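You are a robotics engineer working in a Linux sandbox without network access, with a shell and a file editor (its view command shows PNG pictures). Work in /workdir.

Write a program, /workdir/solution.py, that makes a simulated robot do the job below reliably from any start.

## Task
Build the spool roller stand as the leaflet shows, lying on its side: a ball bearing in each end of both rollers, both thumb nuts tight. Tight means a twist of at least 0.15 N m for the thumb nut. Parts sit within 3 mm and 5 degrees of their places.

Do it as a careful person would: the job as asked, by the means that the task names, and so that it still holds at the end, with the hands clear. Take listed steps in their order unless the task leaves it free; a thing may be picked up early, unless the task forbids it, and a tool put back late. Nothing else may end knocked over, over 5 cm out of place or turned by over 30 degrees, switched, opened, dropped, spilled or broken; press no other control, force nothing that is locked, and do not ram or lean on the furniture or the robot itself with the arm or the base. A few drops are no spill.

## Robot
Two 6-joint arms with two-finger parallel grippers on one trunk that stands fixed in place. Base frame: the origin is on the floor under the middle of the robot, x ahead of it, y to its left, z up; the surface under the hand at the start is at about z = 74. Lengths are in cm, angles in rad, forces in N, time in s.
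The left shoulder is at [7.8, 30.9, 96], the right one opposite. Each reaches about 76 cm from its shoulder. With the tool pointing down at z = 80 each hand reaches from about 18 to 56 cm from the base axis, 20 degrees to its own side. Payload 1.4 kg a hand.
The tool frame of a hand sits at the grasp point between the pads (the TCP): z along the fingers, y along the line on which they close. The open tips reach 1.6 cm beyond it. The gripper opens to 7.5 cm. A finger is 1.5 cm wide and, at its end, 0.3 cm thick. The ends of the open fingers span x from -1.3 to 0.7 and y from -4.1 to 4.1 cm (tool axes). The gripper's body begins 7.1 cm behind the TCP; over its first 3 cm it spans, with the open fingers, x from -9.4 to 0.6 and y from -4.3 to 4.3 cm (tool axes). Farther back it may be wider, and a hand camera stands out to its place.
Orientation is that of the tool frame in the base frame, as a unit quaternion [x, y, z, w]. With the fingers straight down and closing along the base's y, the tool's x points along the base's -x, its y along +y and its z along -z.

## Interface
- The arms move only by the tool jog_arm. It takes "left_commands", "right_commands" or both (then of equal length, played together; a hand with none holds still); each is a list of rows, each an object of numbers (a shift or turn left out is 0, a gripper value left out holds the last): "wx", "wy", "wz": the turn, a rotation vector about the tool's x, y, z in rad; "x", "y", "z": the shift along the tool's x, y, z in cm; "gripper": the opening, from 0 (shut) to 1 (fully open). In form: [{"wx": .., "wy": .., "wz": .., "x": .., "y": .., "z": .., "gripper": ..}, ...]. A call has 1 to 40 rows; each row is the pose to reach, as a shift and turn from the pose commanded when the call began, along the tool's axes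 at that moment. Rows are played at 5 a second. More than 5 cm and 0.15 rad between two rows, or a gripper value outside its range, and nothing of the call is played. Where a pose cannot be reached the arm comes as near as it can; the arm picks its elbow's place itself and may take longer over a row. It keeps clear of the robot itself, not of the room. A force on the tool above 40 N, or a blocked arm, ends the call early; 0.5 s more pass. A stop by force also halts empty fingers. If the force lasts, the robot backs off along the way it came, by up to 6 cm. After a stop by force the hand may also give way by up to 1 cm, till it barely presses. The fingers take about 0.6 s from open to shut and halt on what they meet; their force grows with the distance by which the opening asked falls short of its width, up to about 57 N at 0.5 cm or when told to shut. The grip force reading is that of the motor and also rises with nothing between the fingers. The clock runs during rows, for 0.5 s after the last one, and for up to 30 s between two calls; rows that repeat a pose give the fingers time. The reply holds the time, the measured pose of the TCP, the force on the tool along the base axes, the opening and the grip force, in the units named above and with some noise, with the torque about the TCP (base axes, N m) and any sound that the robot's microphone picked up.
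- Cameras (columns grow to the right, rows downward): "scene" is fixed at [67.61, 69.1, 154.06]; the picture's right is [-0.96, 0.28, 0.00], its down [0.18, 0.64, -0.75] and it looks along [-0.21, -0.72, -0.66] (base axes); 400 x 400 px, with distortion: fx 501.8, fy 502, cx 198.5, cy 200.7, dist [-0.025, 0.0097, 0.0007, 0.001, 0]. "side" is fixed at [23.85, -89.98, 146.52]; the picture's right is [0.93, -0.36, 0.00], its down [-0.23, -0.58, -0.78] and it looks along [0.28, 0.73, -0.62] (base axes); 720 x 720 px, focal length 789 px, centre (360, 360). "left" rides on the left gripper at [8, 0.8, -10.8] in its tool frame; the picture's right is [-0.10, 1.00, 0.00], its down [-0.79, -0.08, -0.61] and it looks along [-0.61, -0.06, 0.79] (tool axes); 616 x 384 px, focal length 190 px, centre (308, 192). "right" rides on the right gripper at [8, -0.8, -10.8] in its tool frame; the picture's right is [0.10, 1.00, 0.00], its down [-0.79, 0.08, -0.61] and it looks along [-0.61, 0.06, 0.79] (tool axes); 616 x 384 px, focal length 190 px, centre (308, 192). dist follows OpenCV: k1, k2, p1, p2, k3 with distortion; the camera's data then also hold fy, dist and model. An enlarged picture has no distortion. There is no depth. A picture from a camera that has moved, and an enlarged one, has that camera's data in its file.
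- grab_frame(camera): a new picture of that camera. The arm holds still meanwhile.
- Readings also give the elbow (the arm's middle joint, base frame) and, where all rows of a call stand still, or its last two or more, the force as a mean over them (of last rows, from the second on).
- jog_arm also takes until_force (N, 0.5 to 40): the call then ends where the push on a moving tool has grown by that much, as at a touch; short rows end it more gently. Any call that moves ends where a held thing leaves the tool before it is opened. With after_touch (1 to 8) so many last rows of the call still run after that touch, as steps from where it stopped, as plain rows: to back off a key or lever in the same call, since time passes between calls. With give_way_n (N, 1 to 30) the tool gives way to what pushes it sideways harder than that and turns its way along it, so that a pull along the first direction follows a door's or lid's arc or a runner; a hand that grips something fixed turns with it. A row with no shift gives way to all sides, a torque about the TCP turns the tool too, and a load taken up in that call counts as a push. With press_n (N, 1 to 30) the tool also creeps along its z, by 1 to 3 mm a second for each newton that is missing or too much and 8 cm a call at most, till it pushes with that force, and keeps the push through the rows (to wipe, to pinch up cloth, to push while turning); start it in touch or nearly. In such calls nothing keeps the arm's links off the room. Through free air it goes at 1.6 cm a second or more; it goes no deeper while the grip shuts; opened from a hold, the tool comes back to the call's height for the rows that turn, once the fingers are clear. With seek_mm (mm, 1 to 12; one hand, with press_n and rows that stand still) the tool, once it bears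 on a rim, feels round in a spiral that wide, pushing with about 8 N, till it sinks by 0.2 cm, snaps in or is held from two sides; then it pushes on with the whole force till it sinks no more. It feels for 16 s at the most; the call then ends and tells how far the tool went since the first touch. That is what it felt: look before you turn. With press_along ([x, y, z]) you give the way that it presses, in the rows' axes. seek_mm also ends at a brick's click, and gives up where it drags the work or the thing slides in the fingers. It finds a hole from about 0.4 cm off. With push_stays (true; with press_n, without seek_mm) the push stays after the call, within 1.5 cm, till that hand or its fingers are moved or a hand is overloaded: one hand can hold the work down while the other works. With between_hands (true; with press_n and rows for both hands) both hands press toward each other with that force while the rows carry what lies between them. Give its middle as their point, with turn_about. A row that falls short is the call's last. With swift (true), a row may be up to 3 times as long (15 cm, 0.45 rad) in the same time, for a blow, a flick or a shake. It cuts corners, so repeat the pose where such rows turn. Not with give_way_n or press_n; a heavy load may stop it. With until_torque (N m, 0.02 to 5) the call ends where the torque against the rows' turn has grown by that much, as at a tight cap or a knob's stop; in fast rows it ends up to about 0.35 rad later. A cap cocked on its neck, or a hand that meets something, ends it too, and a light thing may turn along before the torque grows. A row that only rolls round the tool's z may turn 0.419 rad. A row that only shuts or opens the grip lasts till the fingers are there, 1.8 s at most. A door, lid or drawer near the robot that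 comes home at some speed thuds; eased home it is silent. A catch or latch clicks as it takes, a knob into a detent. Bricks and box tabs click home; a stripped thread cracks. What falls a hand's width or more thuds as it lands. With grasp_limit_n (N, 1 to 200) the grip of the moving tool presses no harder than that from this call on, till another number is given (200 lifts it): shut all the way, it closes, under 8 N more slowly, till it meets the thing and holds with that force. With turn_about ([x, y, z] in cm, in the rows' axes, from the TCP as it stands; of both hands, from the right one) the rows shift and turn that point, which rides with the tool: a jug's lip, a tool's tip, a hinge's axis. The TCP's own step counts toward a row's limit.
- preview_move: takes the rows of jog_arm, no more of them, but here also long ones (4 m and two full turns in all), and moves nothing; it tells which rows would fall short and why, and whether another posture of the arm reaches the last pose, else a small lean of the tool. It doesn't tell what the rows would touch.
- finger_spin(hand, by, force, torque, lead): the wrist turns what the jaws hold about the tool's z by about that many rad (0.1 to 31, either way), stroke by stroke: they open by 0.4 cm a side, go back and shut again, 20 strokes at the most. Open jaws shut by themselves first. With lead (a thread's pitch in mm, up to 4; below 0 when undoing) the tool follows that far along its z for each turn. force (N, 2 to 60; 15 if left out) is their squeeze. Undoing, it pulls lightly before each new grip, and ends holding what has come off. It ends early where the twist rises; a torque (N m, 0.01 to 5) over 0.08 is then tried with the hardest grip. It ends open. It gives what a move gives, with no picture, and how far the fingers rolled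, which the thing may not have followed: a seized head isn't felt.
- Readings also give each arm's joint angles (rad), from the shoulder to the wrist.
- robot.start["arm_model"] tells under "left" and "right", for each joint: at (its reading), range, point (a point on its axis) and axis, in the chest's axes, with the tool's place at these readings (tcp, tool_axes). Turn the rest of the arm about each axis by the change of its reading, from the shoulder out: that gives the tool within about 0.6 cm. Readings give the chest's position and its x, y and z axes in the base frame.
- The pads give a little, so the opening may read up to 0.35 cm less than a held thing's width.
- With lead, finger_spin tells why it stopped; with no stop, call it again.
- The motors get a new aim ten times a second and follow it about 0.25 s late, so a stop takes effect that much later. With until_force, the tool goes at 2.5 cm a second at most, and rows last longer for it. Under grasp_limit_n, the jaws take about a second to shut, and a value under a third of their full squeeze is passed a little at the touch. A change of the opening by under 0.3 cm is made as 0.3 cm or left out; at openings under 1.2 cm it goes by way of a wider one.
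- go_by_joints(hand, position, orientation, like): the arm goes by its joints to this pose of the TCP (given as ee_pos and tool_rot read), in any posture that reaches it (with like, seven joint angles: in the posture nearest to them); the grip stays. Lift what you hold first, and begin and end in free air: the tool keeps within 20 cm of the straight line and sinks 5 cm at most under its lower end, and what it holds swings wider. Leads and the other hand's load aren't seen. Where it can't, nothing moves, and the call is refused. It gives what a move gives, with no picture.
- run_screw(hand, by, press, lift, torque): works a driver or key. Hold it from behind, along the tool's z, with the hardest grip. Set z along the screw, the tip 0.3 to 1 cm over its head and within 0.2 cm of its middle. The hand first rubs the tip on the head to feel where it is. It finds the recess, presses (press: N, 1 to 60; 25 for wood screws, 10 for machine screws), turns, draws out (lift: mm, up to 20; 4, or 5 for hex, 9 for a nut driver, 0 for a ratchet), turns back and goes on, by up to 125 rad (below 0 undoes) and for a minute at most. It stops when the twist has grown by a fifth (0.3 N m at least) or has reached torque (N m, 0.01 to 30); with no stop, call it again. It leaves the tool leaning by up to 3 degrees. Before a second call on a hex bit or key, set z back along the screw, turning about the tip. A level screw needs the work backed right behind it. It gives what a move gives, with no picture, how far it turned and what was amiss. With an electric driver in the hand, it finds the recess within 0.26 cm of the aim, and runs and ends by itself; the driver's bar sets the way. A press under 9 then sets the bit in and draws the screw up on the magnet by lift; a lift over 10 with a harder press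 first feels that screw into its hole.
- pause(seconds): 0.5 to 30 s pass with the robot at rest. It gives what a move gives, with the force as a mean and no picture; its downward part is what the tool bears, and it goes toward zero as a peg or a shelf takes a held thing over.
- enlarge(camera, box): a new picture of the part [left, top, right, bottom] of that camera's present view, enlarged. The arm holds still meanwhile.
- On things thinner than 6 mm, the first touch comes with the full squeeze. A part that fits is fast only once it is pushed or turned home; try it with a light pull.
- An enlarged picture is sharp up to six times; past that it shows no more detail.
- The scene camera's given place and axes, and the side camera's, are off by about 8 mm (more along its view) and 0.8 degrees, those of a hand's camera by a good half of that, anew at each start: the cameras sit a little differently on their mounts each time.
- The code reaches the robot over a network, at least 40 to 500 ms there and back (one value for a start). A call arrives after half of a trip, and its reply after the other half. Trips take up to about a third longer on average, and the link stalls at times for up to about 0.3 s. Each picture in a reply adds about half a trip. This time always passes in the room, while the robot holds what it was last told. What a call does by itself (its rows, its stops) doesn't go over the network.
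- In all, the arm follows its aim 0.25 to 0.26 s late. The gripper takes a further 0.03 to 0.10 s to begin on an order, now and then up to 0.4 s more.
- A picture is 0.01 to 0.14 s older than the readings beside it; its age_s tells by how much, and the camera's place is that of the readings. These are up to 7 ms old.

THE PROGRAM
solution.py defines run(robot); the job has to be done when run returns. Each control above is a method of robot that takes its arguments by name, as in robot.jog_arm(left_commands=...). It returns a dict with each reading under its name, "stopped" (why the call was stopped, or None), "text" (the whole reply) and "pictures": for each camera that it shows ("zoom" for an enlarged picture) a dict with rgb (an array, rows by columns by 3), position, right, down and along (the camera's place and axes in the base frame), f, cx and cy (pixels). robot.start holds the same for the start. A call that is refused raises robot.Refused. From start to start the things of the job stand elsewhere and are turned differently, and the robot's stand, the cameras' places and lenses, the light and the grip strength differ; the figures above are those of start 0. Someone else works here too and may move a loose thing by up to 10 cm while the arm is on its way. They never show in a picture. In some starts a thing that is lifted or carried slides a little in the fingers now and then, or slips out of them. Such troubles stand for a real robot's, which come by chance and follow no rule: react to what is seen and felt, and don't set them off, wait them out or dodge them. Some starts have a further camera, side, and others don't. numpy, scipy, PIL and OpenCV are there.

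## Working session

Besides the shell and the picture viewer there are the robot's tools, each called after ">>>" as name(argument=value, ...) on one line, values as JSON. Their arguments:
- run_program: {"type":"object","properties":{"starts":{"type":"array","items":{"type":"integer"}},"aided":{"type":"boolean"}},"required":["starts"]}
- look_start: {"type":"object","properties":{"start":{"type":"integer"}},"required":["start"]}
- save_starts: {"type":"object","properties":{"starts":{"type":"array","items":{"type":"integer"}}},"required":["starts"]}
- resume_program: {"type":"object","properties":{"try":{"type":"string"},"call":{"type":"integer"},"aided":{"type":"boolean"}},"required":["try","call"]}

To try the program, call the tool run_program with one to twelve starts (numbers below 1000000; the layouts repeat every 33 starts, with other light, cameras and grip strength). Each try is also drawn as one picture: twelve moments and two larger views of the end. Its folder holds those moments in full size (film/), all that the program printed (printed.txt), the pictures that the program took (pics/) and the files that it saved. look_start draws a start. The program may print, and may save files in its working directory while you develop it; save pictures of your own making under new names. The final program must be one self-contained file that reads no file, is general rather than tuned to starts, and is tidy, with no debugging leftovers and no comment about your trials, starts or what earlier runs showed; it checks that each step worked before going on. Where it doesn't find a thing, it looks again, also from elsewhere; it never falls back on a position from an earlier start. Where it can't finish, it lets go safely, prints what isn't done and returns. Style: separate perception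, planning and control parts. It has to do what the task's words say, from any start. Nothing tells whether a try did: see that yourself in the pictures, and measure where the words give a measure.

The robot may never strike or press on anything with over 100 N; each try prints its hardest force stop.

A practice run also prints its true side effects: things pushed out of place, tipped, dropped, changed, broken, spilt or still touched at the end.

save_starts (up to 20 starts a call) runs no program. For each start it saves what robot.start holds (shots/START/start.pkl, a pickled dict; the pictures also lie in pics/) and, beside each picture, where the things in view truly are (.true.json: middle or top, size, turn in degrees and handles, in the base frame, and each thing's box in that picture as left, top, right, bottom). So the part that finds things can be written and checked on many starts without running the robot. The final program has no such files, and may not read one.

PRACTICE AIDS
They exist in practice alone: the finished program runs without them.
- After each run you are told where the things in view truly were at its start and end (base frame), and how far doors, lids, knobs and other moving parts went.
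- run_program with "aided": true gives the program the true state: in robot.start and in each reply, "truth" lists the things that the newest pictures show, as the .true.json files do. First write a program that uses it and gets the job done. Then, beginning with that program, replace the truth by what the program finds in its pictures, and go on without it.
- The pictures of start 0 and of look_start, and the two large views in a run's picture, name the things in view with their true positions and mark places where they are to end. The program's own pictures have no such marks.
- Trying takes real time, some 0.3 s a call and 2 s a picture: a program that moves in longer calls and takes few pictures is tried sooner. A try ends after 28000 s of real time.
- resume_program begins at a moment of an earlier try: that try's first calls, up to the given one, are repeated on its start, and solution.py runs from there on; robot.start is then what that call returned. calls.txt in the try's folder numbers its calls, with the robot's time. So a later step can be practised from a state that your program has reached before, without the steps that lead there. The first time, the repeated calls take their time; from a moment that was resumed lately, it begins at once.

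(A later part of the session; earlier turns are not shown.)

```bash
cd /workdir && cat src/j_fitter.py src/i_scout.py
```

```text
# ======================================================================================
# The job: taking a part and fitting it
# ======================================================================================

GRIP_DOUBT = doubt_of(0.3, 0.04, 0.3, 0.01, 0.1, 0.01)


@dataclass
class Seat:
    """Where a part belongs on the stand, and how far above that it first touches and is let go."""
    shape: Shape
    pose: np.ndarray
    entry: float
    release: float

    @property
    def span(self):
        """How far from the part's middle its fit is decided."""
        return {SIDE_PLATE: Plate.pitch, BRACE: Brace.tab_width / 2}.get(self.shape, 0.0)

    @property
    def tolerance(self):
        return 0.07 if self.span else 0.11

    @property
    def slack(self):
        """How far above its height of release the part may stay."""
        return 0.7 if self.shape is BEARING else 0.4

    @property
    def rises(self):
        return 0, self.entry - self.release + 2.5

    def goal(self, stand):
        return stand.pose @ shifted(self.pose, UP * self.release)


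def seated(shape, end, height, release, touch=AxlePlate.height):
    return Seat(shape, pose((end * Plate.pitch, 0, height)), touch - height, release)


WAYS_ON = {LYING_ROLLER: [ROLLER, LYING_ROLLER]}       # how a part may be put down on its way to the stand
ENDS = (-1, 1)
SEATS = [*(seated(BEARING, end, 0.9, 0.8) for end in ENDS),
         seated(BRACE, 0, 0.1, -0.1, touch=Plate.thickness),
         *(seated(ROLLER, end, 1.0, -0.1) for end in ENDS),
         *(seated(BEARING, end, 7.7, 0.75) for end in ENDS),
         seated(SIDE_PLATE, 0, SidePlate.seat, -0.1)]


def gripped(in_hand, hold):
    """Flat pads centre a part between them and take its roll away."""
    in_hand = inv(hold.swing) @ in_hand
    contact = apply(hold.tool @ hold.swing, FINGERTIPS)
    axis = in_hand[:3, 2]
    rotation = turn_between(axis, axis * [1, 0, 1]) @ in_hand[:3, :3]
    return pose(apply(in_hand, contact) * [1, 0, 1] - rotation @ contact, rotation)


class Fitter:
    """Takes parts and puts them on the stand."""

    def __init__(self, cell, scout):
        self.cell, self.belief, self.planner, self.scout = cell, cell.belief, cell.planner, scout
        self.settled = None           # the pose in which the stand was set out
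        self.seat = SEATS[0]          # the seat that is being filled

    def pick(self, hand, thing, hold):
        cell = self.cell
        cell.park(OTHER[hand])
        cell.reach_for(hand, thing, hold, max(thing.shape.height + 3.2 - hold.tool[2, 3], 2.5))
        in_hand = gripped(inv(cell.tool(hand)) @ thing.pose, hold)
        cell.shut(hand, hold.width, thing.shape.name)
        self.belief.loads[hand] = Load(thing.shape.part, in_hand @ hold.part, cell.arms[hand].width)
        self.belief.remove(thing)
        if thing.place[2] < BENCH + 0.3:
            cell.bench.bare |= cell.bench.beneath(thing.shape, thing.pose, 1.0)
        cell.rise(hand, 3.0)
        self.belief.arm_pushed(hand)
        self.locate_load(hand)

    def locate_load(self, hand, picture=None):
        eye = self.cell.eyes[hand]
        if not (eye.locate_load(GRIP_DOUBT, picture) or eye.locate_load(9 * GRIP_DOUBT)):
            raise Missing(f"the {self.belief.loads[hand].shape.name} does not show in the fingers")

    def best_goal(self, hand, way, goals, rises):
        """The first of these poses, or one that looks like it, in which the hand can put its load down this way."""
        load, obstacles = self.belief.loads[hand], self.planner.obstacles()
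        for goal in goals:
            tool = way.inner @ inv(load.pose)
            cost, best = self.planner.best_pose(hand, way, goal, tool, load.width + 1.0, rises, obstacles)
            if np.isfinite(cost):
                return best
        raise Trouble(f"the {way.name} cannot be put down as it is held")

    def set_down(self, hand, spots, way=None):
        """Puts the load on the bench, in the first of these poses that the hand reaches."""
        cell, load = self.cell, self.belief.loads[hand]
        way = way or load.shape
        goal = self.best_goal(hand, way, spots, (0.5, 2)) @ way.inner
        cell.park(OTHER[hand])
        cell.come_down(hand, shifted(goal, 2 * UP) @ inv(load.pose))
        with contextlib.suppress(Missing):
            self.locate_load(hand)
        cell.nudge(hand, shifted(goal, UP) @ inv(load.pose))
        cell.rise(hand, goal[2, 3] - 0.25 - (cell.tool(hand) @ load.pose)[2, 3], 0.2)
        where = upright(cell.tool(hand) @ load.pose @ inv(way.inner))
        cell.let_go(hand)
        thing = self.belief.add(way, shifted(where, UP * (BENCH - where[2, 3])), 0.3, 0.05)
        cell.withdraw(hand)
        cell.locate(hand, thing, 0, 0)

    def put_aside(self, hand):
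        load = self.belief.loads[hand]
        if load:
            self.set_down(hand, self.planner.free_spots(load.shape, self.cell.tool(hand)[:3, 3]))

    def settle_stand(self):
        """Brings the stand to where both hands can work on it, unless it is there."""
        stand, hand = self.belief.stand, self.belief.holder_of(Stand)
        if hand:
            self.set_down(hand, self.planner.work_spots())
        elif self.settled is None or norm(difference(self.settled, stand.pose) * [1, 1, 0, 0, 0, 10]) > 3:
            spots, free = self.planner.work_spots(), [hand for hand in HANDS if not self.belief.loads[hand]]
            for spot in spots:
                _, hand, hold = self.planner.transfer(stand, spot, (0, 2), stand_holds(stand.shape), free)
                if hand:
                    self.pick(hand, stand, hold)
                    self.set_down(hand, [spot] + spots)
                    break
        self.settled = self.belief.stand.pose

    def fetch(self, shape, plan):
        """Takes up the handiest part of this shape, by the plan that each gives; tells which hand has it."""
        for _ in range(3):
            (_, hand, hold), thing = min(((plan(thing), thing) for thing in self.belief.all(shape)),
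                                         key=lambda option: option[0][0])
            if hand:
                self.pick(hand, thing, hold)
                return hand
            self.relay(shape, plan)
        raise Trouble(f"no hand can bring a {shape.name} to the stand")

    def relay(self, shape, plan):
        """Moves a part to where the plan works for it; if none can be moved, the stand has to make way."""
        for thing in self.belief.all(shape):
            for way in WAYS_ON.get(thing.shape, [thing.shape]):
                for spot in self.planner.free_spots(way, (thing.place + self.belief.stand.place) / 2):
                    _, hand, hold = self.planner.transfer(thing, spot, (0, 2), way=way)
                    if hand and plan(Thing(way, spot))[1]:
                        self.pick(hand, thing, hold)
                        return self.set_down(hand, [spot], way)
        self.settled = None
        raise Trouble(f"no hand can take the {shape.name}")

    def fit(self, seat):
        stand, self.seat = self.belief.stand, seat
        if stand.shape.has(seat.shape, seat.pose):
            return
        hand = self.belief.holder_of(type(seat.shape)) or self.fetch(
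            seat.shape, lambda thing: self.planner.transfer(thing, seat.goal(stand), seat.rises))
        goal = self.best_goal(hand, seat.shape, [seat.goal(stand)], seat.rises)
        seat = replace(seat, pose=shifted(inv(stand.pose) @ goal, -UP * seat.release))
        self.insert(hand, seat)
        self.belief.lose(seat.shape, goal)
        self.cell.let_go(hand)
        self.cell.rise(hand, 1.5)
        if self.height_in_seat(hand, seat.shape, seat.pose) is None:
            raise Missing(f"the {seat.shape.name} does not show in its seat")

    def height_in_seat(self, hand, shape, seat):
        """How far above this pose on the stand the part shows, if it does; the belief follows the answer."""
        eye, stand = self.cell.eyes[hand], self.belief.stand
        stand.shape = stand.shape.plus(shape, seat)
        self.belief.loosen(stand, 0.15, 0.02)
        pictures = [eye.close_up(stand), eye.snap(apply(stand.pose @ seat, shape.skin()))]
        step = eye.part_on_stand(shape, seat, pictures[1]) if self.cell.finds(hand, stand, pictures) else None
        if step is not None and abs(step[2]) < 0.3:
            return step[2]
        stand.shape = stand.shape.without(shape, seat)
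        return None

    def inspect(self):
        """Looks from several sides whether a part that was lost near its seat is in it."""
        seat = self.seat
        place = (self.belief.stand.pose @ seat.pose)[:3, 3]
        if self.belief.lacking(seat.shape) > 0 and norm(self.belief.last_seen[seat.shape][:2] - place[:2]) < 6:
            for eye, _ in self.scout.around(place + UP * seat.shape.height / 2):
                if self.height_in_seat(eye.hand, seat.shape, seat.pose) is not None:
                    return

    def measure(self, hand, seat, shift=0.0):
        """Looks at the part in the fingers, and at the stand, which may have been pushed by about so much."""
        eye, load, stand = self.cell.eyes[hand], self.belief.loads[hand], self.belief.stand
        near = np.vstack([apply(self.cell.tool(hand) @ load.pose, load.shape.skin()),
                          apply(stand.pose @ seat.pose, UP * (seat.entry - 1.5))])
        self.belief.loosen(stand, shift, shift / 10)
        pictures = [eye.close_up(stand), eye.snap(near, 0.8)]
        self.locate_load(hand, pictures[1])
        self.cell.locate(hand, stand, 0, 0, pictures)

    def offset(self, hand, seat):
        return difference(self.belief.stand.pose @ seat.pose, self.cell.tool(hand) @ self.belief.loads[hand].pose)

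    def above(self, hand, seat, rise):
        return self.belief.stand.pose @ shifted(seat.pose, UP * rise) @ inv(self.belief.loads[hand].pose)

    def miss(self, hand, seat):
        """How far the part's worst point is beside its way down."""
        offset = self.offset(hand, seat)
        return np.hypot(offset[0], abs(offset[1]) + abs(offset[5]) * seat.span)

    def approach(self, hand, seat):
        """Brings the part over its seat, by way of a place from which the side plate does not hide the stand."""
        self.belief.loosen(self.belief.stand, 0.2, 0.02)
        if seat.shape is SIDE_PLATE:
            target = self.above(hand, seat, seat.entry + 2.0)
            ahead, aside = unit(target[:3, :2].T * [1, 1, 0]) * [[-1], [1]]
            views = np.array([shifted(target, ahead * a + aside * b) for a in (0, 2, 4) for b in (-8, -6.5, 6.5, 8)])
            costs = 0.1 * self.planner.reach_costs(hand, views, (0,)) + 0.01 * np.linalg.norm(views - target, axis=(1, 2))
            costs -= [self.cell.eyes[hand].share_in_view(self.belief.stand, view) for view in views]
            self.cell.travel(hand, views[costs.argmin()])
            self.measure(hand, seat)
        self.cell.travel(hand, self.above(hand, seat, seat.entry + 1.5))
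        self.measure(hand, seat)

    def line_up(self, hand, seat):
        for count in range(1, 6):
            point = self.belief.loads[hand].pose[:3, 3]
            self.cell.nudge(hand, self.above(hand, seat, seat.entry + 0.4), point, 1 / count)
            self.measure(hand, seat)
            if self.miss(hand, seat) < seat.tolerance:
                return

    def lower(self, hand, seat, start, first, last, step):
        """Moves the part along the vertical through a pose of the tool, from one height over its seat to another."""
        level = (inv(self.belief.stand.pose @ seat.pose) @ start @ self.belief.loads[hand].pose)[2, 3]
        self.cell.slide(hand, shifted(start, UP * (last - level)), step, shifted(start, UP * (first - level)))

    def level_reached(self, hand, seat):
        """How high over its seat the part is; a push bends the arm in ways that only a look shows."""
        self.belief.arm_pushed(hand)
        with contextlib.suppress(Missing):
            self.measure(hand, seat, 0.1)
        return self.offset(hand, seat)[2]

    def insert(self, hand, seat):
        self.approach(hand, seat)
        for _ in range(3):
            self.line_up(hand, seat)
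            start, level = self.cell.tool(hand), self.offset(hand, seat)[2]
            inside = max(seat.entry - 0.75, seat.release)
            self.lower(hand, seat, start, level, inside, 0.14)
            level = inside
            if self.offset(hand, seat)[2] < inside + 0.12 or self.level_reached(hand, seat) < inside + 0.4:
                if inside - seat.release > 2:
                    self.lower(hand, seat, start, level, seat.release + 1.2, 0.5)
                    level = seat.release + 1.2
                if level > seat.release:
                    self.lower(hand, seat, start, level, seat.release, 0.14)
                    level = seat.release
                if self.level_reached(hand, seat) < seat.release + seat.slack:
                    return
            self.lower(hand, seat, start, level, seat.entry + 1.3, 0.4)
            self.measure(hand, seat, 0.2)
        raise Trouble(f"the {seat.shape.name} does not go in")


# ======================================================================================
# The job: finding the parts
# ======================================================================================

def kind_of(shape):
    return PLATE if isinstance(shape, Plate) else shape


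class Scout:
    """Looks over the bench for parts."""
    VIEWS = (((40, 16, 93), 45, 0), ((46, 40, 93), 55, 5), ((47, 24, 93), -20, 10),      # place, course and tilt
             ((40, 8, 93), -70, 0), ((29, 16, 93), 0, 0))                                # of the left hand

    def __init__(self, cell):
        self.cell, self.belief, self.planner = cell, cell.belief, cell.planner
        self.votes = collections.Counter()         # how much oftener each thing has been seen than missed
        self.surveyed = False

    def views(self, hand):
        side = SIDES[hand]
        return [pose((x, side * y, z), tool_rotation(side * course * DEG, tilt * DEG))
                for (x, y, z), course, tilt in self.VIEWS]

    def calibrate(self, hand):
        self.cell.park(OTHER[hand])
        for view in self.views(hand):
            self.cell.travel(hand, view)
            if self.cell.eyes[hand].calibrate():
                return
        raise Trouble(f"the {hand} camera does not show the fingers clearly")

    def survey(self):
        """Finds the parts and the bare bench; seeing the parts from many sides also tells the arms' errors."""
        shots = []
        for hand, eye in self.cell.eyes.items():
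            self.calibrate(hand)
            for view in self.views(hand):
                picture = self.cell.look_from(hand, view)
                shots.append((eye, picture, self.belief.joints[hand]))
                self.recount(eye, picture)
                for kind in (PLATE, BRACE, ROLLER, NUT, BEARING):
                    self.votes.update(self.discover(eye, picture, kind, kind.rests[0], 0.6 if kind is PLATE else 0.02))
        self.sort_out()
        self.cell.bench.draw([eye.aim(picture, self.belief.tool(eye.hand, joints)) for eye, picture, joints in shots])
        self.surveyed = True

    def recount(self, eye, picture):
        for thing in sorted(self.belief.things, key=lambda thing: thing.shape.depth_error):
            if norm(thing.place - picture.pose[:3, 3]) < 55 and eye.share_in_view(thing) > 0.8:
                self.votes[thing] += 1 if eye.locate(thing, [picture]) or eye.locate(thing) else -1
                if not self.votes[thing]:
                    self.belief.remove(thing)

    def taken(self, kind, where, but=None):
        """Whether a known part of this kind is at this place."""
        pieces = [piece for thing in self.belief.things if thing is not but for piece in thing.shape.pieces(thing.pose)]
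        middles = [apply(other, UP * shape.height / 2) for shape, other in pieces if kind_of(shape) is kind.part]
        return any(norm(middle[:2] - where[:2, 3]) < min(2 * LOOKS[kind].spread, 5.0) for middle in middles)

    def discover(self, eye, picture, kind, rest, rise):
        """Takes those sightings into the belief, one by one, that a close-up bears out."""
        for where in sightings(eye.aim(picture), colour_masks(picture), kind, rest):
            if self.taken(kind, where):
                continue
            thing = self.belief.add(kind, where, 1.0, 0.15 if LOOKS[kind].long else 2.0, rise)
            if eye.share_in_view(thing) > 0.8 and eye.examine(thing, [picture]).good(0.55, 10):
                fit = eye.examine(thing, [eye.snap(apply(where, kind.skin()), 2.0)])
                if fit.good(0.7) and not self.taken(kind, fit.pose, thing) and self.belief.correct(eye.hand, thing, fit):
                    yield thing
                    continue
            self.belief.remove(thing)

    def sort_out(self):
        """Tells the plates apart by their height, and keeps the parts that have been seen most often."""
        for plate in self.belief.all(PLATE):
            plate.shape = AXLE_PLATE if plate.place[2] < BENCH + PLATE.rests[0] else SIDE_PLATE
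        for shape, count in NEEDED.items():
            for thing in sorted(self.belief.all(shape), key=lambda thing: -self.votes[thing])[count:]:
                self.belief.remove(thing)
        for plate in self.belief.all(AXLE_PLATE) + self.belief.all(SIDE_PLATE):
            self.settle(plate)

    def settle(self, thing):
        """Puts a thing whose height was open on what it usually rests on, if it is about that high."""
        rest = min(thing.shape.rests, key=lambda rest: abs(BENCH + rest - thing.place[2]))
        if thing.shape is AXLE_PLATE or thing.place[2] < BENCH or abs(BENCH + rest - thing.place[2]) < 0.45:
            self.belief.rest_at(thing, rest)
        if thing.shape is AXLE_PLATE:
            thing.shape = Stand()

    def around(self, point):
        """Wide pictures of a place from three sides, each with the eye that took it."""
        hand = self.planner.nearer_hand(point)
        for swerve in (0, 50, -50):
            yield self.cell.eyes[hand], self.cell.look_from(hand, self.planner.vantage(hand, point, swerve * DEG))

    def tour(self, point):
        """Wide pictures of a place, and then of all the bench."""
        yield from self.around(point)
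        first = self.planner.nearer_hand(point)
        for hand in (first, OTHER[first]):
            for view in self.views(hand):
                yield self.cell.eyes[hand], self.cell.look_from(hand, view)

    def restock(self):
        for shape in NEEDED:
            if self.belief.lacking(shape) > 0:
                self.search(shape)

    def search(self, shape):
        """Looks for a part, upright or fallen, beginning where it was seen last."""
        near = np.r_[self.belief.last_seen[shape][:2], BENCH]
        ways = [way for way in LOOKS if way.part is kind_of(shape)]
        for eye, picture in self.tour(near):
            self.cell.review(eye.hand, picture, near)
            for way in ways:
                for thing in self.discover(eye, picture, way, np.mean((shape if way is PLATE else way).rests), 0.6):
                    if way is PLATE:
                        low = thing.place[2] < BENCH + PLATE.rests[0]
                        thing.shape = AXLE_PLATE if low and not self.belief.stand else SIDE_PLATE
                    self.settle(thing)
                    if self.belief.lacking(shape) <= 0:
                        return
        raise Trouble(f"a {shape.name} is nowhere to be seen")

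    def find_stand(self):
        """Makes sure where the stand is, and looks for it if it has gone."""
        stand = self.belief.stand
        for eye, picture in self.tour(stand.place + 6 * UP):
            before = stand.pose
            self.belief.loosen(stand, 0.3, 0.03)
            if eye.share_in_view(stand) > 0.25 and eye.locate(stand):
                return
            for where in stand_sightings(eye.aim(picture), stand.shape):
                if not self.taken(PLATE, where, stand) and self.is_stand(eye, where, heading(before)):
                    return
            self.belief.put(stand, before, 1.0, 0.1)
        raise Trouble("the stand is nowhere to be seen")

    def is_stand(self, eye, where, last_heading):
        """Tries the stand both ways round at a sighting; in doubt it has been turned the shorter way."""
        stand = self.belief.stand
        picture = eye.snap(apply(where, stand.shape.skin()), 2.5)
        trials = []
        for guess in equivalents(stand.shape, where):
            self.belief.put(stand, guess, 1.0, 0.15)
            fit = eye.examine(stand, [picture])
            if fit.good(0.7):
                trials.append((fit.matched.mean() + 0.01 * np.cos(heading(guess) - last_heading), fit.pose))
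        if trials:
            self.belief.put(stand, max(trials, key=lambda trial: trial[0])[1], 0.4, 0.03, 0.3)
            self.belief.rest_at(stand, 0.0)
        return bool(trials) and eye.locate(stand, [picture])
```

>>> run_program(starts=[0,6,21,5,20,23,24,14,22,31,11,19], aided=true)

```text
start 0: the program ran to its end; ended at 1163 s after 460 calls; force stops 0; side effects: none; picture: runs/030_start0/film.png
truly, at the start (base frame, cm): axle plate middle [65.6, 0.0, 79.0], turned -108.0 degrees; ball bearing middle [43.6, 20.1, 75.9], turned -89.0 degrees; flanged roller middle [54.1, 12.5, 77.7], turned -86.0 degrees; ball bearing middle [43.8, 9.7, 75.9], turned -89.0 degrees; ball bearing middle [43.7, 14.9, 75.9], turned -89.0 degrees; flanged roller middle [57.4, 19.4, 77.7], turned 95.0 degrees; ball bearing middle [43.9, 4.5, 75.9], turned -89.0 degrees; cross brace middle [37.6, -35.3, 79.0], turned -110.0 degrees; side plate middle [53.7, -29.2, 75.6], turned -95.0 degrees; thumb nut middle [33.9, -12.6, 74.7], turned 112.0 degrees; thumb nut middle [60.2, -56.3, 74.7], turned -28.0 degrees; brace holder middle [37.6, -35.3, 74.6], turned -110.0 degrees; plate rest middle [53.7, -29.2, 74.6], turned -95.0 degrees; peg board middle [43.7, 12.3, 75.1], turned -89.0 degrees
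truly, at the end (base frame, cm): axle plate middle [35.8, 0.1, 79.0], turned -93.0 degrees; ball bearing middle [35.6, -5.1, 75.3], turned -122.0 degrees; flanged roller middle [35.6, -5.1, 78.7], turned -110.0 degrees; ball bearing middle [35.6, -5.1, 82.1], turned -122.0 degrees; ball bearing middle [36.0, 5.3, 75.3], turned -162.0 degrees; flanged roller middle [36.0, 5.3, 78.7], turned 40.0 degrees; ball bearing middle [36.0, 5.3, 82.1], turned -122.0 degrees; cross brace middle [35.8, 0.1, 78.6], turned -92.0 degrees; side plate middle [35.8, 0.1, 82.9], turned -92.0 degrees; thumb nut middle [35.5, -5.1, 84.0], turned 169.0 degrees; thumb nut middle [60.2, -56.3, 74.7], turned -28.0 degrees; brace holder middle [37.8, -35.4, 74.6], turned -110.0 degrees; plate rest middle [53.7, -29.2, 74.6], turned -95.0 degrees
ble(f"the {hand} arm did not get to its place")
sol.Trouble: the left arm did not get to its place

start 6: the program ran to its end; ended at 1173 s after 465 calls; force stops 0; side effects: none; picture: runs/030_start6/film.png
truly, at the start (base frame, cm): axle plate middle [55.8, 4.4, 79.0], turned -8.0 degrees; ball bearing middle [30.0, 30.3, 75.9], turned -85.0 degrees; flanged roller middle [56.6, 16.5, 77.7], turned -83.0 degrees; ball bearing middle [30.9, 19.9, 75.9], turned -85.0 degrees; ball bearing middle [30.4, 25.1, 75.9], turned -85.0 degrees; flanged roller middle [39.1, 28.0, 77.7], turned 159.0 degrees; ball bearing middle [31.4, 14.7, 75.9], turned -85.0 degrees; cross brace middle [43.7, -37.1, 79.0], turned -58.0 degrees; side plate middle [55.3, -22.8, 75.6], turned -74.0 degrees; thumb nut middle [48.1, -7.2, 74.7], turned -32.0 degrees; thumb nut middle [30.5, 2.2, 74.7], turned 5.0 degrees; peg board middle [30.7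, 22.5, 75.1], turned -85.0 degrees; brace holder middle [43.7, -37.1, 74.6], turned -58.0 degrees; plate rest middle [55.3, -22.8, 74.6], turned -74.0 degrees
truly, at the end (base frame, cm): axle plate middle [38.8, -1.1, 79.0], turned -101.0 degrees; ball bearing middle [39.7, 4.0, 82.1], turned -135.0 degrees; flanged roller middle [39.7, 3.9, 78.7], turned -133.0 degrees; ball bearing middle [39.7, 4.0, 75.3], turned -133.0 degrees; ball bearing middle [37.8, -6.2, 82.1], turned -131.0 degrees; flanged roller middle [37.7, -6.2, 78.7], turned 107.0 degrees; ball bearing middle [37.8, -6.2, 75.3], turned -65.0 degrees; cross brace middle [38.8, -1.1, 78.6], turned -100.0 degrees; side plate middle [38.7, -1.2, 82.9], turned 80.0 degrees; thumb nut middle [37.8, -6.2, 84.0], turned 6.0 degrees; thumb nut middle [30.5, 2.2, 74.7], turned 5.0 degrees; brace holder middle [43.7, -37.1, 74.6], turned -58.0 degrees; peg board middle [31.0, 22.5, 75.1], turned -85.0 degrees; plate rest middle [55.3, -22.8, 74.6], turned -74.0 degrees
ble(f"the {hand} arm did not get to its place")
sol.Trouble: the left arm did not get to its place

start 21: the program ran to its end; ended at 493 s after 277 calls; force stops 0; side effects: sr low1 is still touched; picture: runs/030_start21/film.png
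truly, at the start (base frame, cm): axle plate middle [60.9, 16.1, 79.0], turned -33.0 degrees; ball bearing middle [47.9, 49.1, 75.9], turned -60.0 degrees; flanged roller middle [41.0, 11.2, 77.7], turned -141.0 degrees; ball bearing middle [53.2, 40.1, 75.9], turned -60.0 degrees; ball bearing middle [50.6, 44.6, 75.9], turned -60.0 degrees; flanged roller middle [37.9, 54.4, 77.7], turned 162.0 degrees; ball bearing middle [55.8, 35.7, 75.9], turned -60.0 degrees; cross brace middle [40.9, -11.1, 79.0], turned -86.0 degrees; side plate middle [67.0, -12.7, 75.6], turned -89.0 degrees; thumb nut middle [52.8, -3.6, 74.7], turned -65.0 degrees; thumb nut middle [52.0, -27.8, 74.7], turned -97.0 degrees; brace holder middle [40.9, -11.1, 74.6], turned -86.0 degrees; peg board middle [51.9, 42.4, 75.1], turned -60.0 degrees
truly, at the end (base frame, cm): axle plate middle [46.8, 2.1, 79.0], turned -115.0 degrees; ball bearing middle [48.0, 49.2, 75.9], turned -59.0 degrees; flanged roller middle [44.6, -2.6, 78.7], turned -150.0 degrees; ball bearing middle [44.6, -2.6, 75.3], turned -85.0 degrees; ball bearing middle [44.1, 3.7, 90.0], turned -103.0 degrees; flanged roller middle [48.9, 6.7, 78.7], turned 69.0 degrees; ball bearing middle [48.9, 6.8, 75.3], turned -83.0 degrees; cross brace middle [46.8, 2.1, 78.6], turned -115.0 degrees; side plate middle [67.0, -12.7, 75.6], turned -89.0 degrees; thumb nut middle [52.8, -3.6, 74.7], turned -65.0 degrees; thumb nut middle [52.0, -27.8, 74.7], turned -97.0 degrees; brace holder middle [41.0, -11.0, 74.6], turned -86.0 degrees; plate rest middle [67.0, -12.7, 74.6], turned -89.0 degrees; peg board middle [52.0, 42.5, 75.1], turned -59.0 degrees
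name} cannot be put down as it is held")
sol.Trouble: the bearing cannot be put down as it is held

start 5: the program ran to its end; ended at 511 s after 261 calls; force stops 0; side effects: sr high0 is still touched; picture: runs/030_start5/film.png
truly, at the start (base frame, cm): axle plate middle [40.2, -22.0, 79.0], turned 127.0 degrees; ball bearing middle [44.6, 22.0, 75.9], turned -106.0 degrees; flanged roller middle [55.5, 2.5, 77.7], turned -153.0 degrees; ball bearing middle [41.7, 12.0, 75.9], turned -106.0 degrees; ball bearing middle [43.2, 17.0, 75.9], turned -106.0 degrees; flanged roller middle [46.1, 45.0, 77.7], turned -51.0 degrees; ball bearing middle [40.3, 7.0, 75.9], turned -106.0 degrees; cross brace middle [54.5, -34.7, 79.0], turned -85.0 degrees; side plate middle [55.7, -20.7, 75.6], turned -92.0 degrees; thumb nut middle [39.2, -6.4, 74.7], turned 64.0 degrees; thumb nut middle [46.1, -38.0, 74.7], turned -74.0 degrees; plate rest middle [55.7, -20.7, 74.6], turned -92.0 degrees; brace holder middle [54.5, -34.7, 74.6], turned -85.0 degrees; peg board middle [42.4, 14.5, 75.1], turned -106.0 degrees
truly, at the end (base frame, cm): axle plate middle [47.4, -4.1, 79.0], turned 99.0 degrees; ball bearing middle [44.8, 22.1, 75.9], turned -106.0 degrees; flanged roller middle [48.3, -9.2, 78.7], turned -110.0 degrees; ball bearing middle [45.2, -5.4, 90.2], turned -125.0 degrees; ball bearing middle [46.5, 1.0, 75.3], turned -123.0 degrees; flanged roller middle [46.5, 0.9, 78.7], turned -123.0 degrees; ball bearing middle [48.2, -9.2, 75.3], turned -129.0 degrees; cross brace middle [47.4, -4.2, 78.6], turned -81.0 degrees; side plate middle [55.7, -20.7, 75.6], turned -92.0 degrees; thumb nut middle [39.2, -6.4, 74.7], turned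 64.0 degrees; thumb nut middle [46.1, -38.0, 74.7], turned -74.0 degrees; plate rest middle [55.7, -20.7, 74.6], turned -92.0 degrees; peg board middle [42.6, 14.6, 75.1], turned -106.0 degrees; brace holder middle [54.8, -34.7, 74.6], turned -85.0 degrees; leaflet middle [87.9, -3.2, 87.3], turned -94.0 degrees
name} cannot be put down as it is held")
sol.Trouble: the bearing cannot be put down as it is held

start 20: the program ran to its end; ended at 1216 s after 489 calls; force stops 0; side effects: none; picture: runs/030_start20/film.png
truly, at the start (base frame, cm): axle plate middle [43.1, -3.2, 79.0], turned -28.0 degrees; ball bearing middle [41.0, 24.7, 75.9], turned -82.0 degrees; flanged roller middle [61.2, 0.6, 77.7], turned -86.0 degrees; ball bearing middle [42.5, 14.4, 75.9], turned -82.0 degrees; ball bearing middle [41.8, 19.5, 75.9], turned -82.0 degrees; flanged roller middle [60.0, 23.7, 77.7], turned 30.0 degrees; ball bearing middle [43.2, 9.2, 75.9], turned -82.0 degrees; cross brace middle [64.6, -47.1, 79.0], turned -94.0 degrees; side plate middle [52.7, -29.8, 75.6], turned -83.0 degrees; thumb nut middle [60.3, -17.0, 74.7], turned 24.0 degrees; thumb nut middle [38.9, -31.0, 74.7], turned -69.0 degrees; peg board middle [42.1, 17.0, 75.1], turned -82.0 degrees; plate rest middle [52.7, -29.8, 74.6], turned -83.0 degrees
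truly, at the end (base frame, cm): axle plate middle [39.7, -5.5, 79.0], turned -94.0 degrees; ball bearing middle [40.0, -0.3, 75.3], turned -122.0 degrees; flanged roller middle [40.0, -0.3, 78.7], turned -113.0 degrees; ball bearing middle [39.4, -10.7, 75.3], turned -107.0 degrees; ball bearing middle [40.0, -0.3, 82.1], turned -105.0 degrees; flanged roller middle [39.5, -10.7, 78.7], turned -16.0 degrees; ball bearing middle [39.4, -10.7, 82.1], turned -131.0 degrees; cross brace middle [39.8, -5.5, 78.6], turned -93.0 degrees; side plate middle [39.7, -5.5, 82.9], turned 87.0 degrees; thumb nut middle [60.3, -17.0, 74.7], turned 24.0 degrees; thumb nut middle [39.4, -10.7, 84.0], turned 60.0 degrees; peg board middle [42.4, 16.8, 75.1], turned -82.0 degrees; plate rest middle [52.7, -29.8, 74.6], turned -83.0 degrees
ble(f"the {hand} arm did not get to its place")
sol.Trouble: the left arm did not get to its place

start 23: the program ran to its end; ended at 1002 s after 538 calls; force stops 0; side effects: sr cheek is still touched; picture: runs/030_start23/film.png
truly, at the start (base frame, cm): axle plate middle [30.0, -18.0, 79.0], turned 58.0 degrees; ball bearing middle [25.1, 26.8, 75.9], turned -96.0 degrees; flanged roller middle [44.0, 17.5, 77.7], turned -126.0 degrees; ball bearing middle [24.1, 16.5, 75.9], turned -96.0 degrees; ball bearing middle [24.6, 21.6, 75.9], turned -96.0 degrees; flanged roller middle [42.1, 26.6, 77.7], turned -59.0 degrees; ball bearing middle [23.6, 11.3, 75.9], turned -96.0 degrees; cross brace middle [27.6, -35.1, 79.0], turned -81.0 degrees; side plate middle [46.2, -18.0, 75.6], turned -119.0 degrees; thumb nut middle [46.2, -34.9, 74.7], turned 84.0 degrees; thumb nut middle [56.8, -30.9, 74.7], turned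 -44.0 degrees; peg board middle [24.3, 19.1, 75.1], turned -96.0 degrees; plate rest middle [46.2, -18.0, 74.6], turned -119.0 degrees; brace holder middle [27.6, -35.1, 74.6], turned -81.0 degrees; leaflet middle [65.6, -1.9, 87.3], turned -91.0 degrees
truly, at the end (base frame, cm): axle plate middle [35.7, 0.3, 79.0], turned 92.0 degrees; ball bearing middle [35.5, 5.5, 82.1], turned -112.0 degrees; flanged roller middle [35.5, 5.5, 78.7], turned -167.0 degrees; ball bearing middle [35.8, -4.9, 75.3], turned -152.0 degrees; ball bearing middle [35.8, -4.9, 82.1], turned -151.0 degrees; flanged roller middle [35.8, -5.0, 78.7], turned -91.0 degrees; ball bearing middle [35.5, 5.5, 75.3], turned -111.0 degrees; cross brace middle [35.7, 0.3, 78.6], turned -89.0 degrees; side plate middle [35.4, 0.3, 91.2], turned 176.0 degrees; thumb nut middle [46.2, -34.9, 74.7], turned 84.0 degrees; thumb nut middle [56.8, -30.9, 74.7], turned -44.0 degrees; plate rest middle [46.2, -18.0, 74.6], turned -119.0 degrees; peg board middle [24.6, 19.3, 75.1], turned -97.0 degrees; leaflet middle [65.6, -1.9, 87.3], turned -91.0 degrees; brace holder middle [27.9, -35.1, 74.6], turned -81.0 degrees
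e} cannot be put down as it is held")
sol.Trouble: the side plate cannot be put down as it is held

start 24: the program ran to its end; ended at 1149 s after 443 calls; force stops 1, the hardest at 42 N; side effects: sr cheek is still touched; picture: runs/030_start24/film.png
truly, at the start (base frame, cm): axle plate middle [36.0, 8.6, 79.0], turned 142.0 degrees; ball bearing middle [32.4, 48.5, 75.9], turned -106.0 degrees; flanged roller middle [29.7, 22.2, 77.7], turned 162.0 degrees; ball bearing middle [29.5, 38.5, 75.9], turned -106.0 degrees; ball bearing middle [30.9, 43.5, 75.9], turned -106.0 degrees; flanged roller middle [44.1, 34.1, 77.7], turned -29.0 degrees; ball bearing middle [28.0, 33.5, 75.9], turned -106.0 degrees; cross brace middle [36.0, -23.9, 79.0], turned -67.0 degrees; side plate middle [46.5, -7.6, 75.6], turned -101.0 degrees; thumb nut middle [53.2, -23.0, 74.7], turned 77.0 degrees; thumb nut middle [30.1, -15.1, 74.7], turned 71.0 degrees; peg board middle [30.2, 41.0, 75.1], turned -106.0 degrees; brace holder middle [36.0, -23.9, 74.6], turned -67.0 degrees; plate rest middle [46.5, -7.6, 74.6], turned -101.0 degrees
truly, at the end (base frame, cm): axle plate middle [35.2, -5.6, 79.0], turned 93.0 degrees; ball bearing middle [34.9, -0.4, 75.3], turned -177.0 degrees; flanged roller middle [34.9, -0.4, 78.7], turned 112.0 degrees; ball bearing middle [35.4, -10.8, 82.1], turned 153.0 degrees; ball bearing middle [35.5, -10.8, 75.3], turned 168.0 degrees; flanged roller middle [35.4, -10.8, 78.7], turned -84.0 degrees; ball bearing middle [34.9, -0.4, 82.1], turned -148.0 degrees; cross brace middle [35.2, -5.6, 78.6], turned -87.0 degrees; side plate middle [35.2, -5.6, 82.9], turned -87.0 degrees; thumb nut middle [53.2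, -23.0, 74.7], turned 77.0 degrees; thumb nut middle [35.5, -10.8, 84.4], turned -90.0 degrees; plate rest middle [46.5, -7.6, 74.6], turned -101.0 degrees; brace holder middle [36.2, -23.8, 74.6], turned -67.0 degrees; leaflet middle [68.0, 20.2, 87.3], turned -89.0 degrees; peg board middle [30.7, 41.2, 75.1], turned -106.0 degrees
 wind_back
    raise Trouble(f"the {hand} arm was held up")
sol.Trouble: the right arm was held up

start 14: the program ran to its end; ended at 867 s after 502 calls; force stops 0; side effects: sr cheek is still touched; picture: runs/030_start14/film.png
truly, at the start (base frame, cm): axle plate middle [26.1, -18.6, 79.0], turned -95.0 degrees; ball bearing middle [32.3, 33.1, 75.9], turned -92.0 degrees; flanged roller middle [34.2, -1.8, 77.7], turned -86.0 degrees; ball bearing middle [31.8, 22.7, 75.9], turned -92.0 degrees; ball bearing middle [32.0, 27.9, 75.9], turned -92.0 degrees; flanged roller middle [39.3, 35.8, 77.7], turned -154.0 degrees; ball bearing middle [31.6, 17.6, 75.9], turned -92.0 degrees; cross brace middle [33.6, -32.6, 79.0], turned -58.0 degrees; side plate middle [48.0, -22.8, 75.6], turned -91.0 degrees; thumb nut middle [38.6, -12.1, 74.7], turned 8.0 degrees; thumb nut middle [40.6, -6.3, 74.7], turned -106.0 degrees; peg board middle [31.9, 25.3, 75.1], turned -92.0 degrees; brace holder middle [33.6, -32.6, 74.6], turned -58.0 degrees; plate rest middle [48.0, -22.8, 74.6], turned -91.0 degrees; leaflet middle [68.8, -10.4, 87.3], turned -108.0 degrees
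truly, at the end (base frame, cm): axle plate middle [48.5, 3.3, 79.0], turned -72.0 degrees; ball bearing middle [50.1, -1.7, 82.1], turned -98.0 degrees; flanged roller middle [46.9, 8.2, 78.7], turned -61.0 degrees; ball bearing middle [46.9, 8.2, 75.3], turned -101.0 degrees; ball bearing middle [46.8, 8.2, 82.1], turned -128.0 degrees; flanged roller middle [50.1, -1.7, 78.7], turned 158.0 degrees; ball bearing middle [50.1, -1.7, 75.3], turned -112.0 degrees; cross brace middle [48.5, 3.3, 78.6], turned -72.0 degrees; side plate middle [41.8, -37.2, 87.2], turned -180.0 degrees; thumb nut middle [38.6, -12.1, 74.7], turned 8.0 degrees; thumb nut middle [40.6, -6.3, 74.7], turned -106.0 degrees; brace holder middle [33.7, -32.6, 74.6], turned -58.0 degrees; plate rest middle [47.9, -22.8, 74.6], turned -91.0 degrees; leaflet middle [68.8, -10.4, 87.3], turned -108.0 degrees; peg board middle [32.2, 25.4, 75.1], turned -92.0 degrees; pla filament spool middle [72.0, -60.0, 77.2], turned 130.0 degrees
e} cannot be put down as it is held")
sol.Trouble: the side plate cannot be put down as it is held

start 22: the program ran to its end; ended at 1718 s after 654 calls; force stops 0; side effects: none; picture: runs/030_start22/film.png
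truly, at the start (base frame, cm): axle plate middle [62.6, -4.0, 79.0], turned 139.0 degrees; ball bearing middle [41.0, 31.0, 75.9], turned -72.0 degrees; flanged roller middle [48.9, 6.3, 77.7], turned 83.0 degrees; ball bearing middle [44.3, 21.1, 75.9], turned -72.0 degrees; ball bearing middle [42.7, 26.1, 75.9], turned -72.0 degrees; flanged roller middle [66.9, 22.7, 77.7], turned 111.0 degrees; ball bearing middle [45.9, 16.2, 75.9], turned -72.0 degrees; cross brace middle [47.0, -26.5, 79.0], turned -64.0 degrees; side plate middle [61.7, -22.8, 75.6], turned -107.0 degrees; thumb nut middle [41.5, -13.9, 74.7], turned -57.0 degrees; thumb nut middle [41.0, -7.8, 74.7], turned -23.0 degrees; peg board middle [43.5, 23.6, 75.1], turned -72.0 degrees; brace holder middle [47.0, -26.5, 74.6], turned -64.0 degrees
truly, at the end (base frame, cm): axle plate middle [42.2, 6.6, 79.0], turned 91.0 degrees; ball bearing middle [42.3, 1.4, 75.3], turned -77.0 degrees; flanged roller middle [42.3, 1.4, 78.7], turned 60.0 degrees; ball bearing middle [42.3, 1.4, 82.1], turned -119.0 degrees; ball bearing middle [42.0, 11.8, 75.3], turned -111.0 degrees; flanged roller middle [42.0, 11.8, 78.7], turned 69.0 degrees; ball bearing middle [42.0, 11.8, 82.1], turned -57.0 degrees; cross brace middle [42.2, 6.6, 78.6], turned -89.0 degrees; side plate middle [42.2, 6.6, 82.9], turned -89.0 degrees; thumb nut middle [42.3, 1.4, 84.0], turned 51.0 degrees; thumb nut middle [42.0, 11.8, 84.0], turned -5.0 degrees; brace holder middle [47.3, -26.5, 74.6], turned -64.0 degrees; peg board middle [43.5, 25.2, 75.1], turned -73.0 degrees; plate rest middle [61.7, -22.7, 74.6], turned -107.0 degrees
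le(f"the {hand} arm did not get to its place")
sol.Trouble: the right arm did not get to its place

start 31: the program ran to its end; ended at 1238 s after 486 calls; force stops 0; side effects: sr cheek is still touched; sr nut1 is still touched; picture: runs/030_start31/film.png
truly, at the start (base frame, cm): axle plate middle [56.6, 8.5, 79.0], turned 10.0 degrees; ball bearing middle [42.0, 41.6, 75.9], turned -89.0 degrees; flanged roller middle [56.0, 20.6, 77.7], turned 178.0 degrees; ball bearing middle [42.2, 31.2, 75.9], turned -89.0 degrees; ball bearing middle [42.1, 36.4, 75.9], turned -89.0 degrees; flanged roller middle [49.9, 46.2, 77.7], turned 44.0 degrees; ball bearing middle [42.3, 26.0, 75.9], turned -89.0 degrees; cross brace middle [41.9, -28.3, 79.0], turned -126.0 degrees; side plate middle [64.8, -13.5, 75.6], turned -62.0 degrees; thumb nut middle [58.1, -34.2, 74.7], turned 172.0 degrees; thumb nut middle [49.4, -9.8, 74.7], turned -69.0 degrees; peg board middle [42.1, 33.8, 75.1], turned -89.0 degrees; brace holder middle [41.9, -28.3, 74.6], turned -126.0 degrees
truly, at the end (base frame, cm): axle plate middle [40.9, 0.2, 79.0], turned -85.0 degrees; ball bearing middle [41.3, -5.0, 82.1], turned -174.0 degrees; flanged roller middle [41.3, -4.9, 78.7], turned 147.0 degrees; ball bearing middle [41.3, -5.0, 75.3], turned -123.0 degrees; ball bearing middle [40.5, 5.4, 82.1], turned -143.0 degrees; flanged roller middle [40.4, 5.4, 78.7], turned -24.0 degrees; ball bearing middle [40.5, 5.4, 75.3], turned -114.0 degrees; cross brace middle [40.9, 0.2, 78.6], turned -86.0 degrees; side plate middle [40.9, 0.2, 82.9], turned 94.0 degrees; thumb nut middle [58.1, -34.2, 74.7], turned 172.0 degrees; thumb nut middle [40.5, 5.4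, 84.0], turned 51.0 degrees; brace holder middle [41.9, -28.3, 74.6], turned -126.0 degrees; plate rest middle [64.8, -13.5, 74.6], turned -62.0 degrees; peg board middle [42.7, 34.0, 75.1], turned -89.0 degrees; leaflet middle [86.6, -0.5, 87.3], turned -76.0 degrees

    raise Trouble(f"the fingers missed the {name}")
sol.Trouble: the fingers missed the thumb nut

start 11: the program ran to its end; ended at 946 s after 458 calls; force stops 0; side effects: none; picture: runs/030_start11/film.png
truly, at the start (base frame, cm): axle plate middle [44.0, 6.4, 79.0], turned -171.0 degrees; ball bearing middle [42.0, 30.4, 75.9], turned -80.0 degrees; flanged roller middle [30.8, 14.2, 77.7], turned -15.0 degrees; ball bearing middle [43.8, 20.1, 75.9], turned -80.0 degrees; ball bearing middle [42.9, 25.3, 75.9], turned -80.0 degrees; flanged roller middle [39.8, 45.1, 77.7], turned 54.0 degrees; ball bearing middle [44.7, 15.0, 75.9], turned -80.0 degrees; cross brace middle [33.9, -27.6, 79.0], turned -68.0 degrees; side plate middle [46.9, -15.5, 75.6], turned -83.0 degrees; thumb nut middle [23.6, -31.8, 74.7], turned 28.0 degrees; thumb nut middle [40.0, -1.8, 74.7], turned -71.0 degrees; peg board middle [43.4, 22.7, 75.1], turned -80.0 degrees; brace holder middle [33.9, -27.6, 74.6], turned -68.0 degrees; plate rest middle [46.9, -15.5, 74.6], turned -83.0 degrees; leaflet middle [66.0, 12.0, 87.3], turned -96.0 degrees
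truly, at the end (base frame, cm): axle plate middle [34.6, -10.4, 79.0], turned 106.0 degrees; ball bearing middle [33.2, -5.4, 75.3], turned -157.0 degrees; flanged roller middle [36.0, -15.4, 78.7], turned -21.0 degrees; ball bearing middle [36.1, -15.4, 82.1], turned -121.0 degrees; ball bearing middle [36.0, -15.4, 75.3], turned -122.0 degrees; flanged roller middle [33.2, -5.4, 78.7], turned -22.0 degrees; ball bearing middle [33.2, -5.4, 82.1], turned -104.0 degrees; cross brace middle [34.6, -10.4, 78.6], turned -74.0 degrees; side plate middle [34.6, -10.4, 82.9], turned -74.0 degrees; thumb nut middle [23.6, -31.8, 74.7], turned 28.0 degrees; thumb nut middle [33.2, -5.4, 84.6], turned -55.0 degrees; plate rest middle [46.9, -15.5, 74.6], turned -83.0 degrees; brace holder middle [34.2, -27.6, 74.6], turned -68.0 degrees; peg board middle [43.5, 22.7, 75.1], turned -80.0 degrees; leaflet middle [66.0, 12.0, 87.3], turned -96.0 degrees
ing(f"the {thing.shape.name} is not where it was")
sol.Missing: the axle plate is not where it was

start 19: the program ran to its end; ended at 739 s after 394 calls; force stops 0; side effects: none; picture: runs/030_start19/film.png
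truly, at the start (base frame, cm): axle plate middle [59.9, -3.0, 79.0], turned 40.0 degrees; ball bearing middle [40.7, 19.7, 75.9], turned -76.0 degrees; flanged roller middle [55.5, 13.1, 77.7], turned 21.0 degrees; ball bearing middle [43.3, 9.7, 75.9], turned -76.0 degrees; ball bearing middle [42.0, 14.7, 75.9], turned -76.0 degrees; flanged roller middle [50.8, 33.7, 77.7], turned -50.0 degrees; ball bearing middle [44.6, 4.6, 75.9], turned -76.0 degrees; cross brace middle [36.7, -40.6, 79.0], turned -98.0 degrees; side plate middle [53.1, -25.9, 75.6], turned -100.0 degrees; thumb nut middle [37.1, -18.8, 74.7], turned -174.0 degrees; thumb nut middle [42.4, -15.2, 74.7], turned 92.0 degrees; peg board middle [42.6, 12.2, 75.1], turned -76.0 degrees; plate rest middle [53.1, -25.9, 74.6], turned -100.0 degrees; brace holder middle [36.7, -40.6, 74.6], turned -98.0 degrees
truly, at the end (base frame, cm): axle plate middle [36.6, -2.1, 79.0], turned 92.0 degrees; ball bearing middle [36.4, 3.1, 75.3], turned -59.0 degrees; flanged roller middle [36.8, -7.4, 78.7], turned 11.0 degrees; ball bearing middle [36.8, -7.3, 75.3], turned -88.0 degrees; ball bearing middle [42.1, 14.6, 75.9], turned -76.0 degrees; flanged roller middle [43.0, 38.6, 77.7], turned -33.0 degrees; ball bearing middle [44.6, 4.6, 75.9], turned -76.0 degrees; cross brace middle [36.5, -2.1, 78.6], turned -88.0 degrees; side plate middle [53.1, -25.9, 75.6], turned -100.0 degrees; thumb nut middle [37.1, -18.8, 74.7], turned -174.0 degrees; thumb nut middle [42.4, -15.2, 74.7], turned 92.0 degrees; brace holder middle [37.0, -40.6, 74.6], turned -98.0 degrees; peg board middle [42.7, 12.1, 75.1], turned -76.0 degrees; plate rest middle [53.1, -25.9, 74.6], turned -100.0 degrees
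Missing(f"the {thing.shape.name} is not where it was")
sol.Missing: the roller is not where it was
```

```bash
cd /workdir && cat dev/lg && for s in 0 6 20 22; do echo "=== $s"; grep -E "TROUBLE|RECOVER|search|forget|found|STOPPED|checkpoint 1[01]|checkpoint end" runs/030_start$s/log.txt | cut -c1-190 | head -30; done
```

```text
#!/bin/bash
# lg run start [from-step] [to-step] [f]
f=/workdir/runs/$(printf %03d $1)_start$2/log.txt
awk -v a=${3:-0} -v b=${4:-99} '/^STEP/{s=$2} s>=a&&s<=b' $f | { if [ -z "$5" ]; then grep -v "^   fit"; else cat; fi; } | grep -vE "^(== check|  File|    [~^a-z]|Traceback|During|$)" | grep -vE "jog_arm: stops so far: [0-9]+, the hardest at [0-9]+ N( \| stopped.*)?$" | sed -E 's/\[ +/[/g; s/ +\]/]/g; s/([^ ]) +/\1 /g' | cut -c 1-${W:-170}
=== 0
== checkpoint 10 call 319 t=641.6 cpu=60
   [397] jog_arm STOPPED: stopped in row 20 (right hand): the held thing left the tool; the commanded pose is now the measured one
  TROUBLE [397] Trouble the fingers missed the thumb nut < check_grip stroke run_home fasten attempt drive
  RECOVER [397] False
   [420] jog_arm STOPPED: stopped in row 23 (right hand): the held thing left the tool; the commanded pose is now the measured one
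  TROUBLE [420] Trouble the fingers missed the thumb nut < check_grip stroke run_home fasten attempt drive
  RECOVER [420] False
  TROUBLE [428] Trouble the left arm did not get to its place < travel park look_from around tour find_stand
  RECOVER [428] True
  TROUBLE [438] Trouble the left arm did not get to its place < travel come_down reach_for steady fasten attempt
  RECOVER [438] False
  TROUBLE [444] Trouble the left arm did not get to its place < travel park look_from around tour find_stand
  RECOVER [444] False
  TROUBLE [454] Trouble the left arm did not get to its place < travel come_down reach_for steady fasten attempt
  RECOVER [454] True
  TROUBLE [460] Trouble the left arm did not get to its place < travel park look_from around tour find_stand
=== 6
   [220] jog_arm STOPPED: stopped in row 14 (left hand): the held thing left the tool; the commanded pose is now the measured one
  TROUBLE [220] Trouble the bearing has left the fingers < check_load send follow arrive travel approach insert
  RECOVER [220] False
  search [228] bearing [38.78 10.17 88.89]
  found bearing [37.44 14.72 74.  ]
== checkpoint 10 call 319 t=648.9 cpu=50
   [396] jog_arm STOPPED: stopped in row 23 (right hand): the held thing left the tool; the commanded pose is now the measured one
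  TROUBLE [396] Trouble the fingers missed the thumb nut < check_grip stroke run_home fasten attempt drive
  RECOVER [396] False
   [422] jog_arm STOPPED: stopped in row 21 (right hand): the held thing left the tool; the commanded pose is now the measured one
  TROUBLE [422] Trouble the fingers missed the thumb nut < check_grip stroke run_home fasten attempt drive
  RECOVER [422] False
  TROUBLE [431] Trouble the left arm did not get to its place < travel park look_from around tour find_stand
  RECOVER [431] True
  TROUBLE [441] Trouble the left arm did not get to its place < travel come_down reach_for steady fasten attempt
  RECOVER [441] False
  TROUBLE [448] Trouble the left arm did not get to its place < travel park look_from around tour find_stand
  RECOVER [448] False
  TROUBLE [458] Trouble the left arm did not get to its place < travel come_down reach_for steady fasten attempt
  RECOVER [458] True
  TROUBLE [465] Trouble the left arm did not get to its place < travel park look_from around tour find_stand
=== 20
  TROUBLE [199] Missing the roller does not show in the fingers < locate_load pick fetch fit attempt
  RECOVER [199] False
  TROUBLE [209] Trouble the left arm did not get to its place < travel approach insert fit attempt drive run
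  RECOVER [209] False
  TROUBLE [215] Trouble the left arm did not get to its place < travel park look_from around tour find_stand
  RECOVER [215] True
== checkpoint 10 call 343 t=686.9 cpu=52
   [424] jog_arm STOPPED: stopped in row 22 (right hand): the held thing left the tool; the commanded pose is now the measured one
  TROUBLE [424] Trouble the fingers missed the thumb nut < check_grip stroke run_home fasten attempt drive
  RECOVER [424] False
   [449] jog_arm STOPPED: stopped in row 23 (right hand): the held thing left the tool; the commanded pose is now the measured one
  TROUBLE [449] Trouble the fingers missed the thumb nut < check_grip stroke run_home fasten attempt drive
  RECOVER [449] False
  TROUBLE [457] Trouble the left arm did not get to its place < travel park look_from around tour find_stand
  RECOVER [457] True
  TROUBLE [467] Trouble the left arm did not get to its place < travel come_down reach_for steady fasten attempt
  RECOVER [467] False
  TROUBLE [473] Trouble the left arm did not get to its place < travel park look_from around tour find_stand
  RECOVER [473] False
  TROUBLE [483] Trouble the left arm did not get to its place < travel come_down reach_for steady fasten attempt
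  RECOVER [483] True
  TROUBLE [489] Trouble the left arm did not get to its place < travel park look_from around tour find_stand
=== 22
   [271] jog_arm STOPPED: stopped in row 9 (right hand): the held thing left the tool; the commanded pose is now the measured one
  TROUBLE [271] Trouble the side plate has left the fingers < check_load send follow arrive travel approach insert
  RECOVER [271] False
  search [279] side plate [ 59.58 -19.13  86.28]
  found side plate [ 62.46 -26.09  75.2 ]
== checkpoint 10 call 318 t=600.1 cpu=55
  forget [371] axle plate [38.51  5.02 74.  ]
  TROUBLE [371] Missing the axle plate is not where it was < locate look wind_back run_home fasten attempt drive
  RECOVER [371] False
  forget [397] axle plate [38.5  4.9 74. ]
  TROUBLE [397] Missing the axle plate is not where it was < locate look wind_back run_home fasten attempt drive
  RECOVER [397] False
  forget [423] axle plate [38.62  4.79 74.  ]
  TROUBLE [423] Missing the axle plate is not where it was < locate look wind_back run_home fasten attempt drive
  RECOVER [423] True
== checkpoint 11 call 469 t=1092.3 cpu=86
  TROUBLE [532] Trouble the fingers missed the thumb nut < check_grip stroke run_home fasten attempt drive
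  RECOVER [532] False
  TROUBLE [563] Trouble the fingers missed the thumb nut < check_grip stroke run_home fasten attempt drive
  RECOVER [563] False
   [586] jog_arm STOPPED: stopped in row 25 (left hand): the held thing left the tool; the commanded pose is now the measured one
  TROUBLE [586] Trouble the fingers missed the thumb nut < check_grip stroke run_home fasten attempt drive
  RECOVER [586] True
   [613] jog_arm STOPPED: stopped in row 18 (left hand): the held thing left the tool; the commanded pose is now the measured one
  TROUBLE [613] Trouble the fingers missed the thumb nut < check_grip stroke run_home fasten attempt drive
  RECOVER [613] False
   [636] jog_arm STOPPED: stopped in row 18 (left hand): the held thing left the tool; the commanded pose is now the measured one
  TROUBLE [636] Trouble the fingers missed the thumb nut < check_grip stroke run_home fasten attempt drive
  RECOVER [636] False
  TROUBLE [644] Trouble the right arm did not get to its place < travel park look_from around tour find_stand
```

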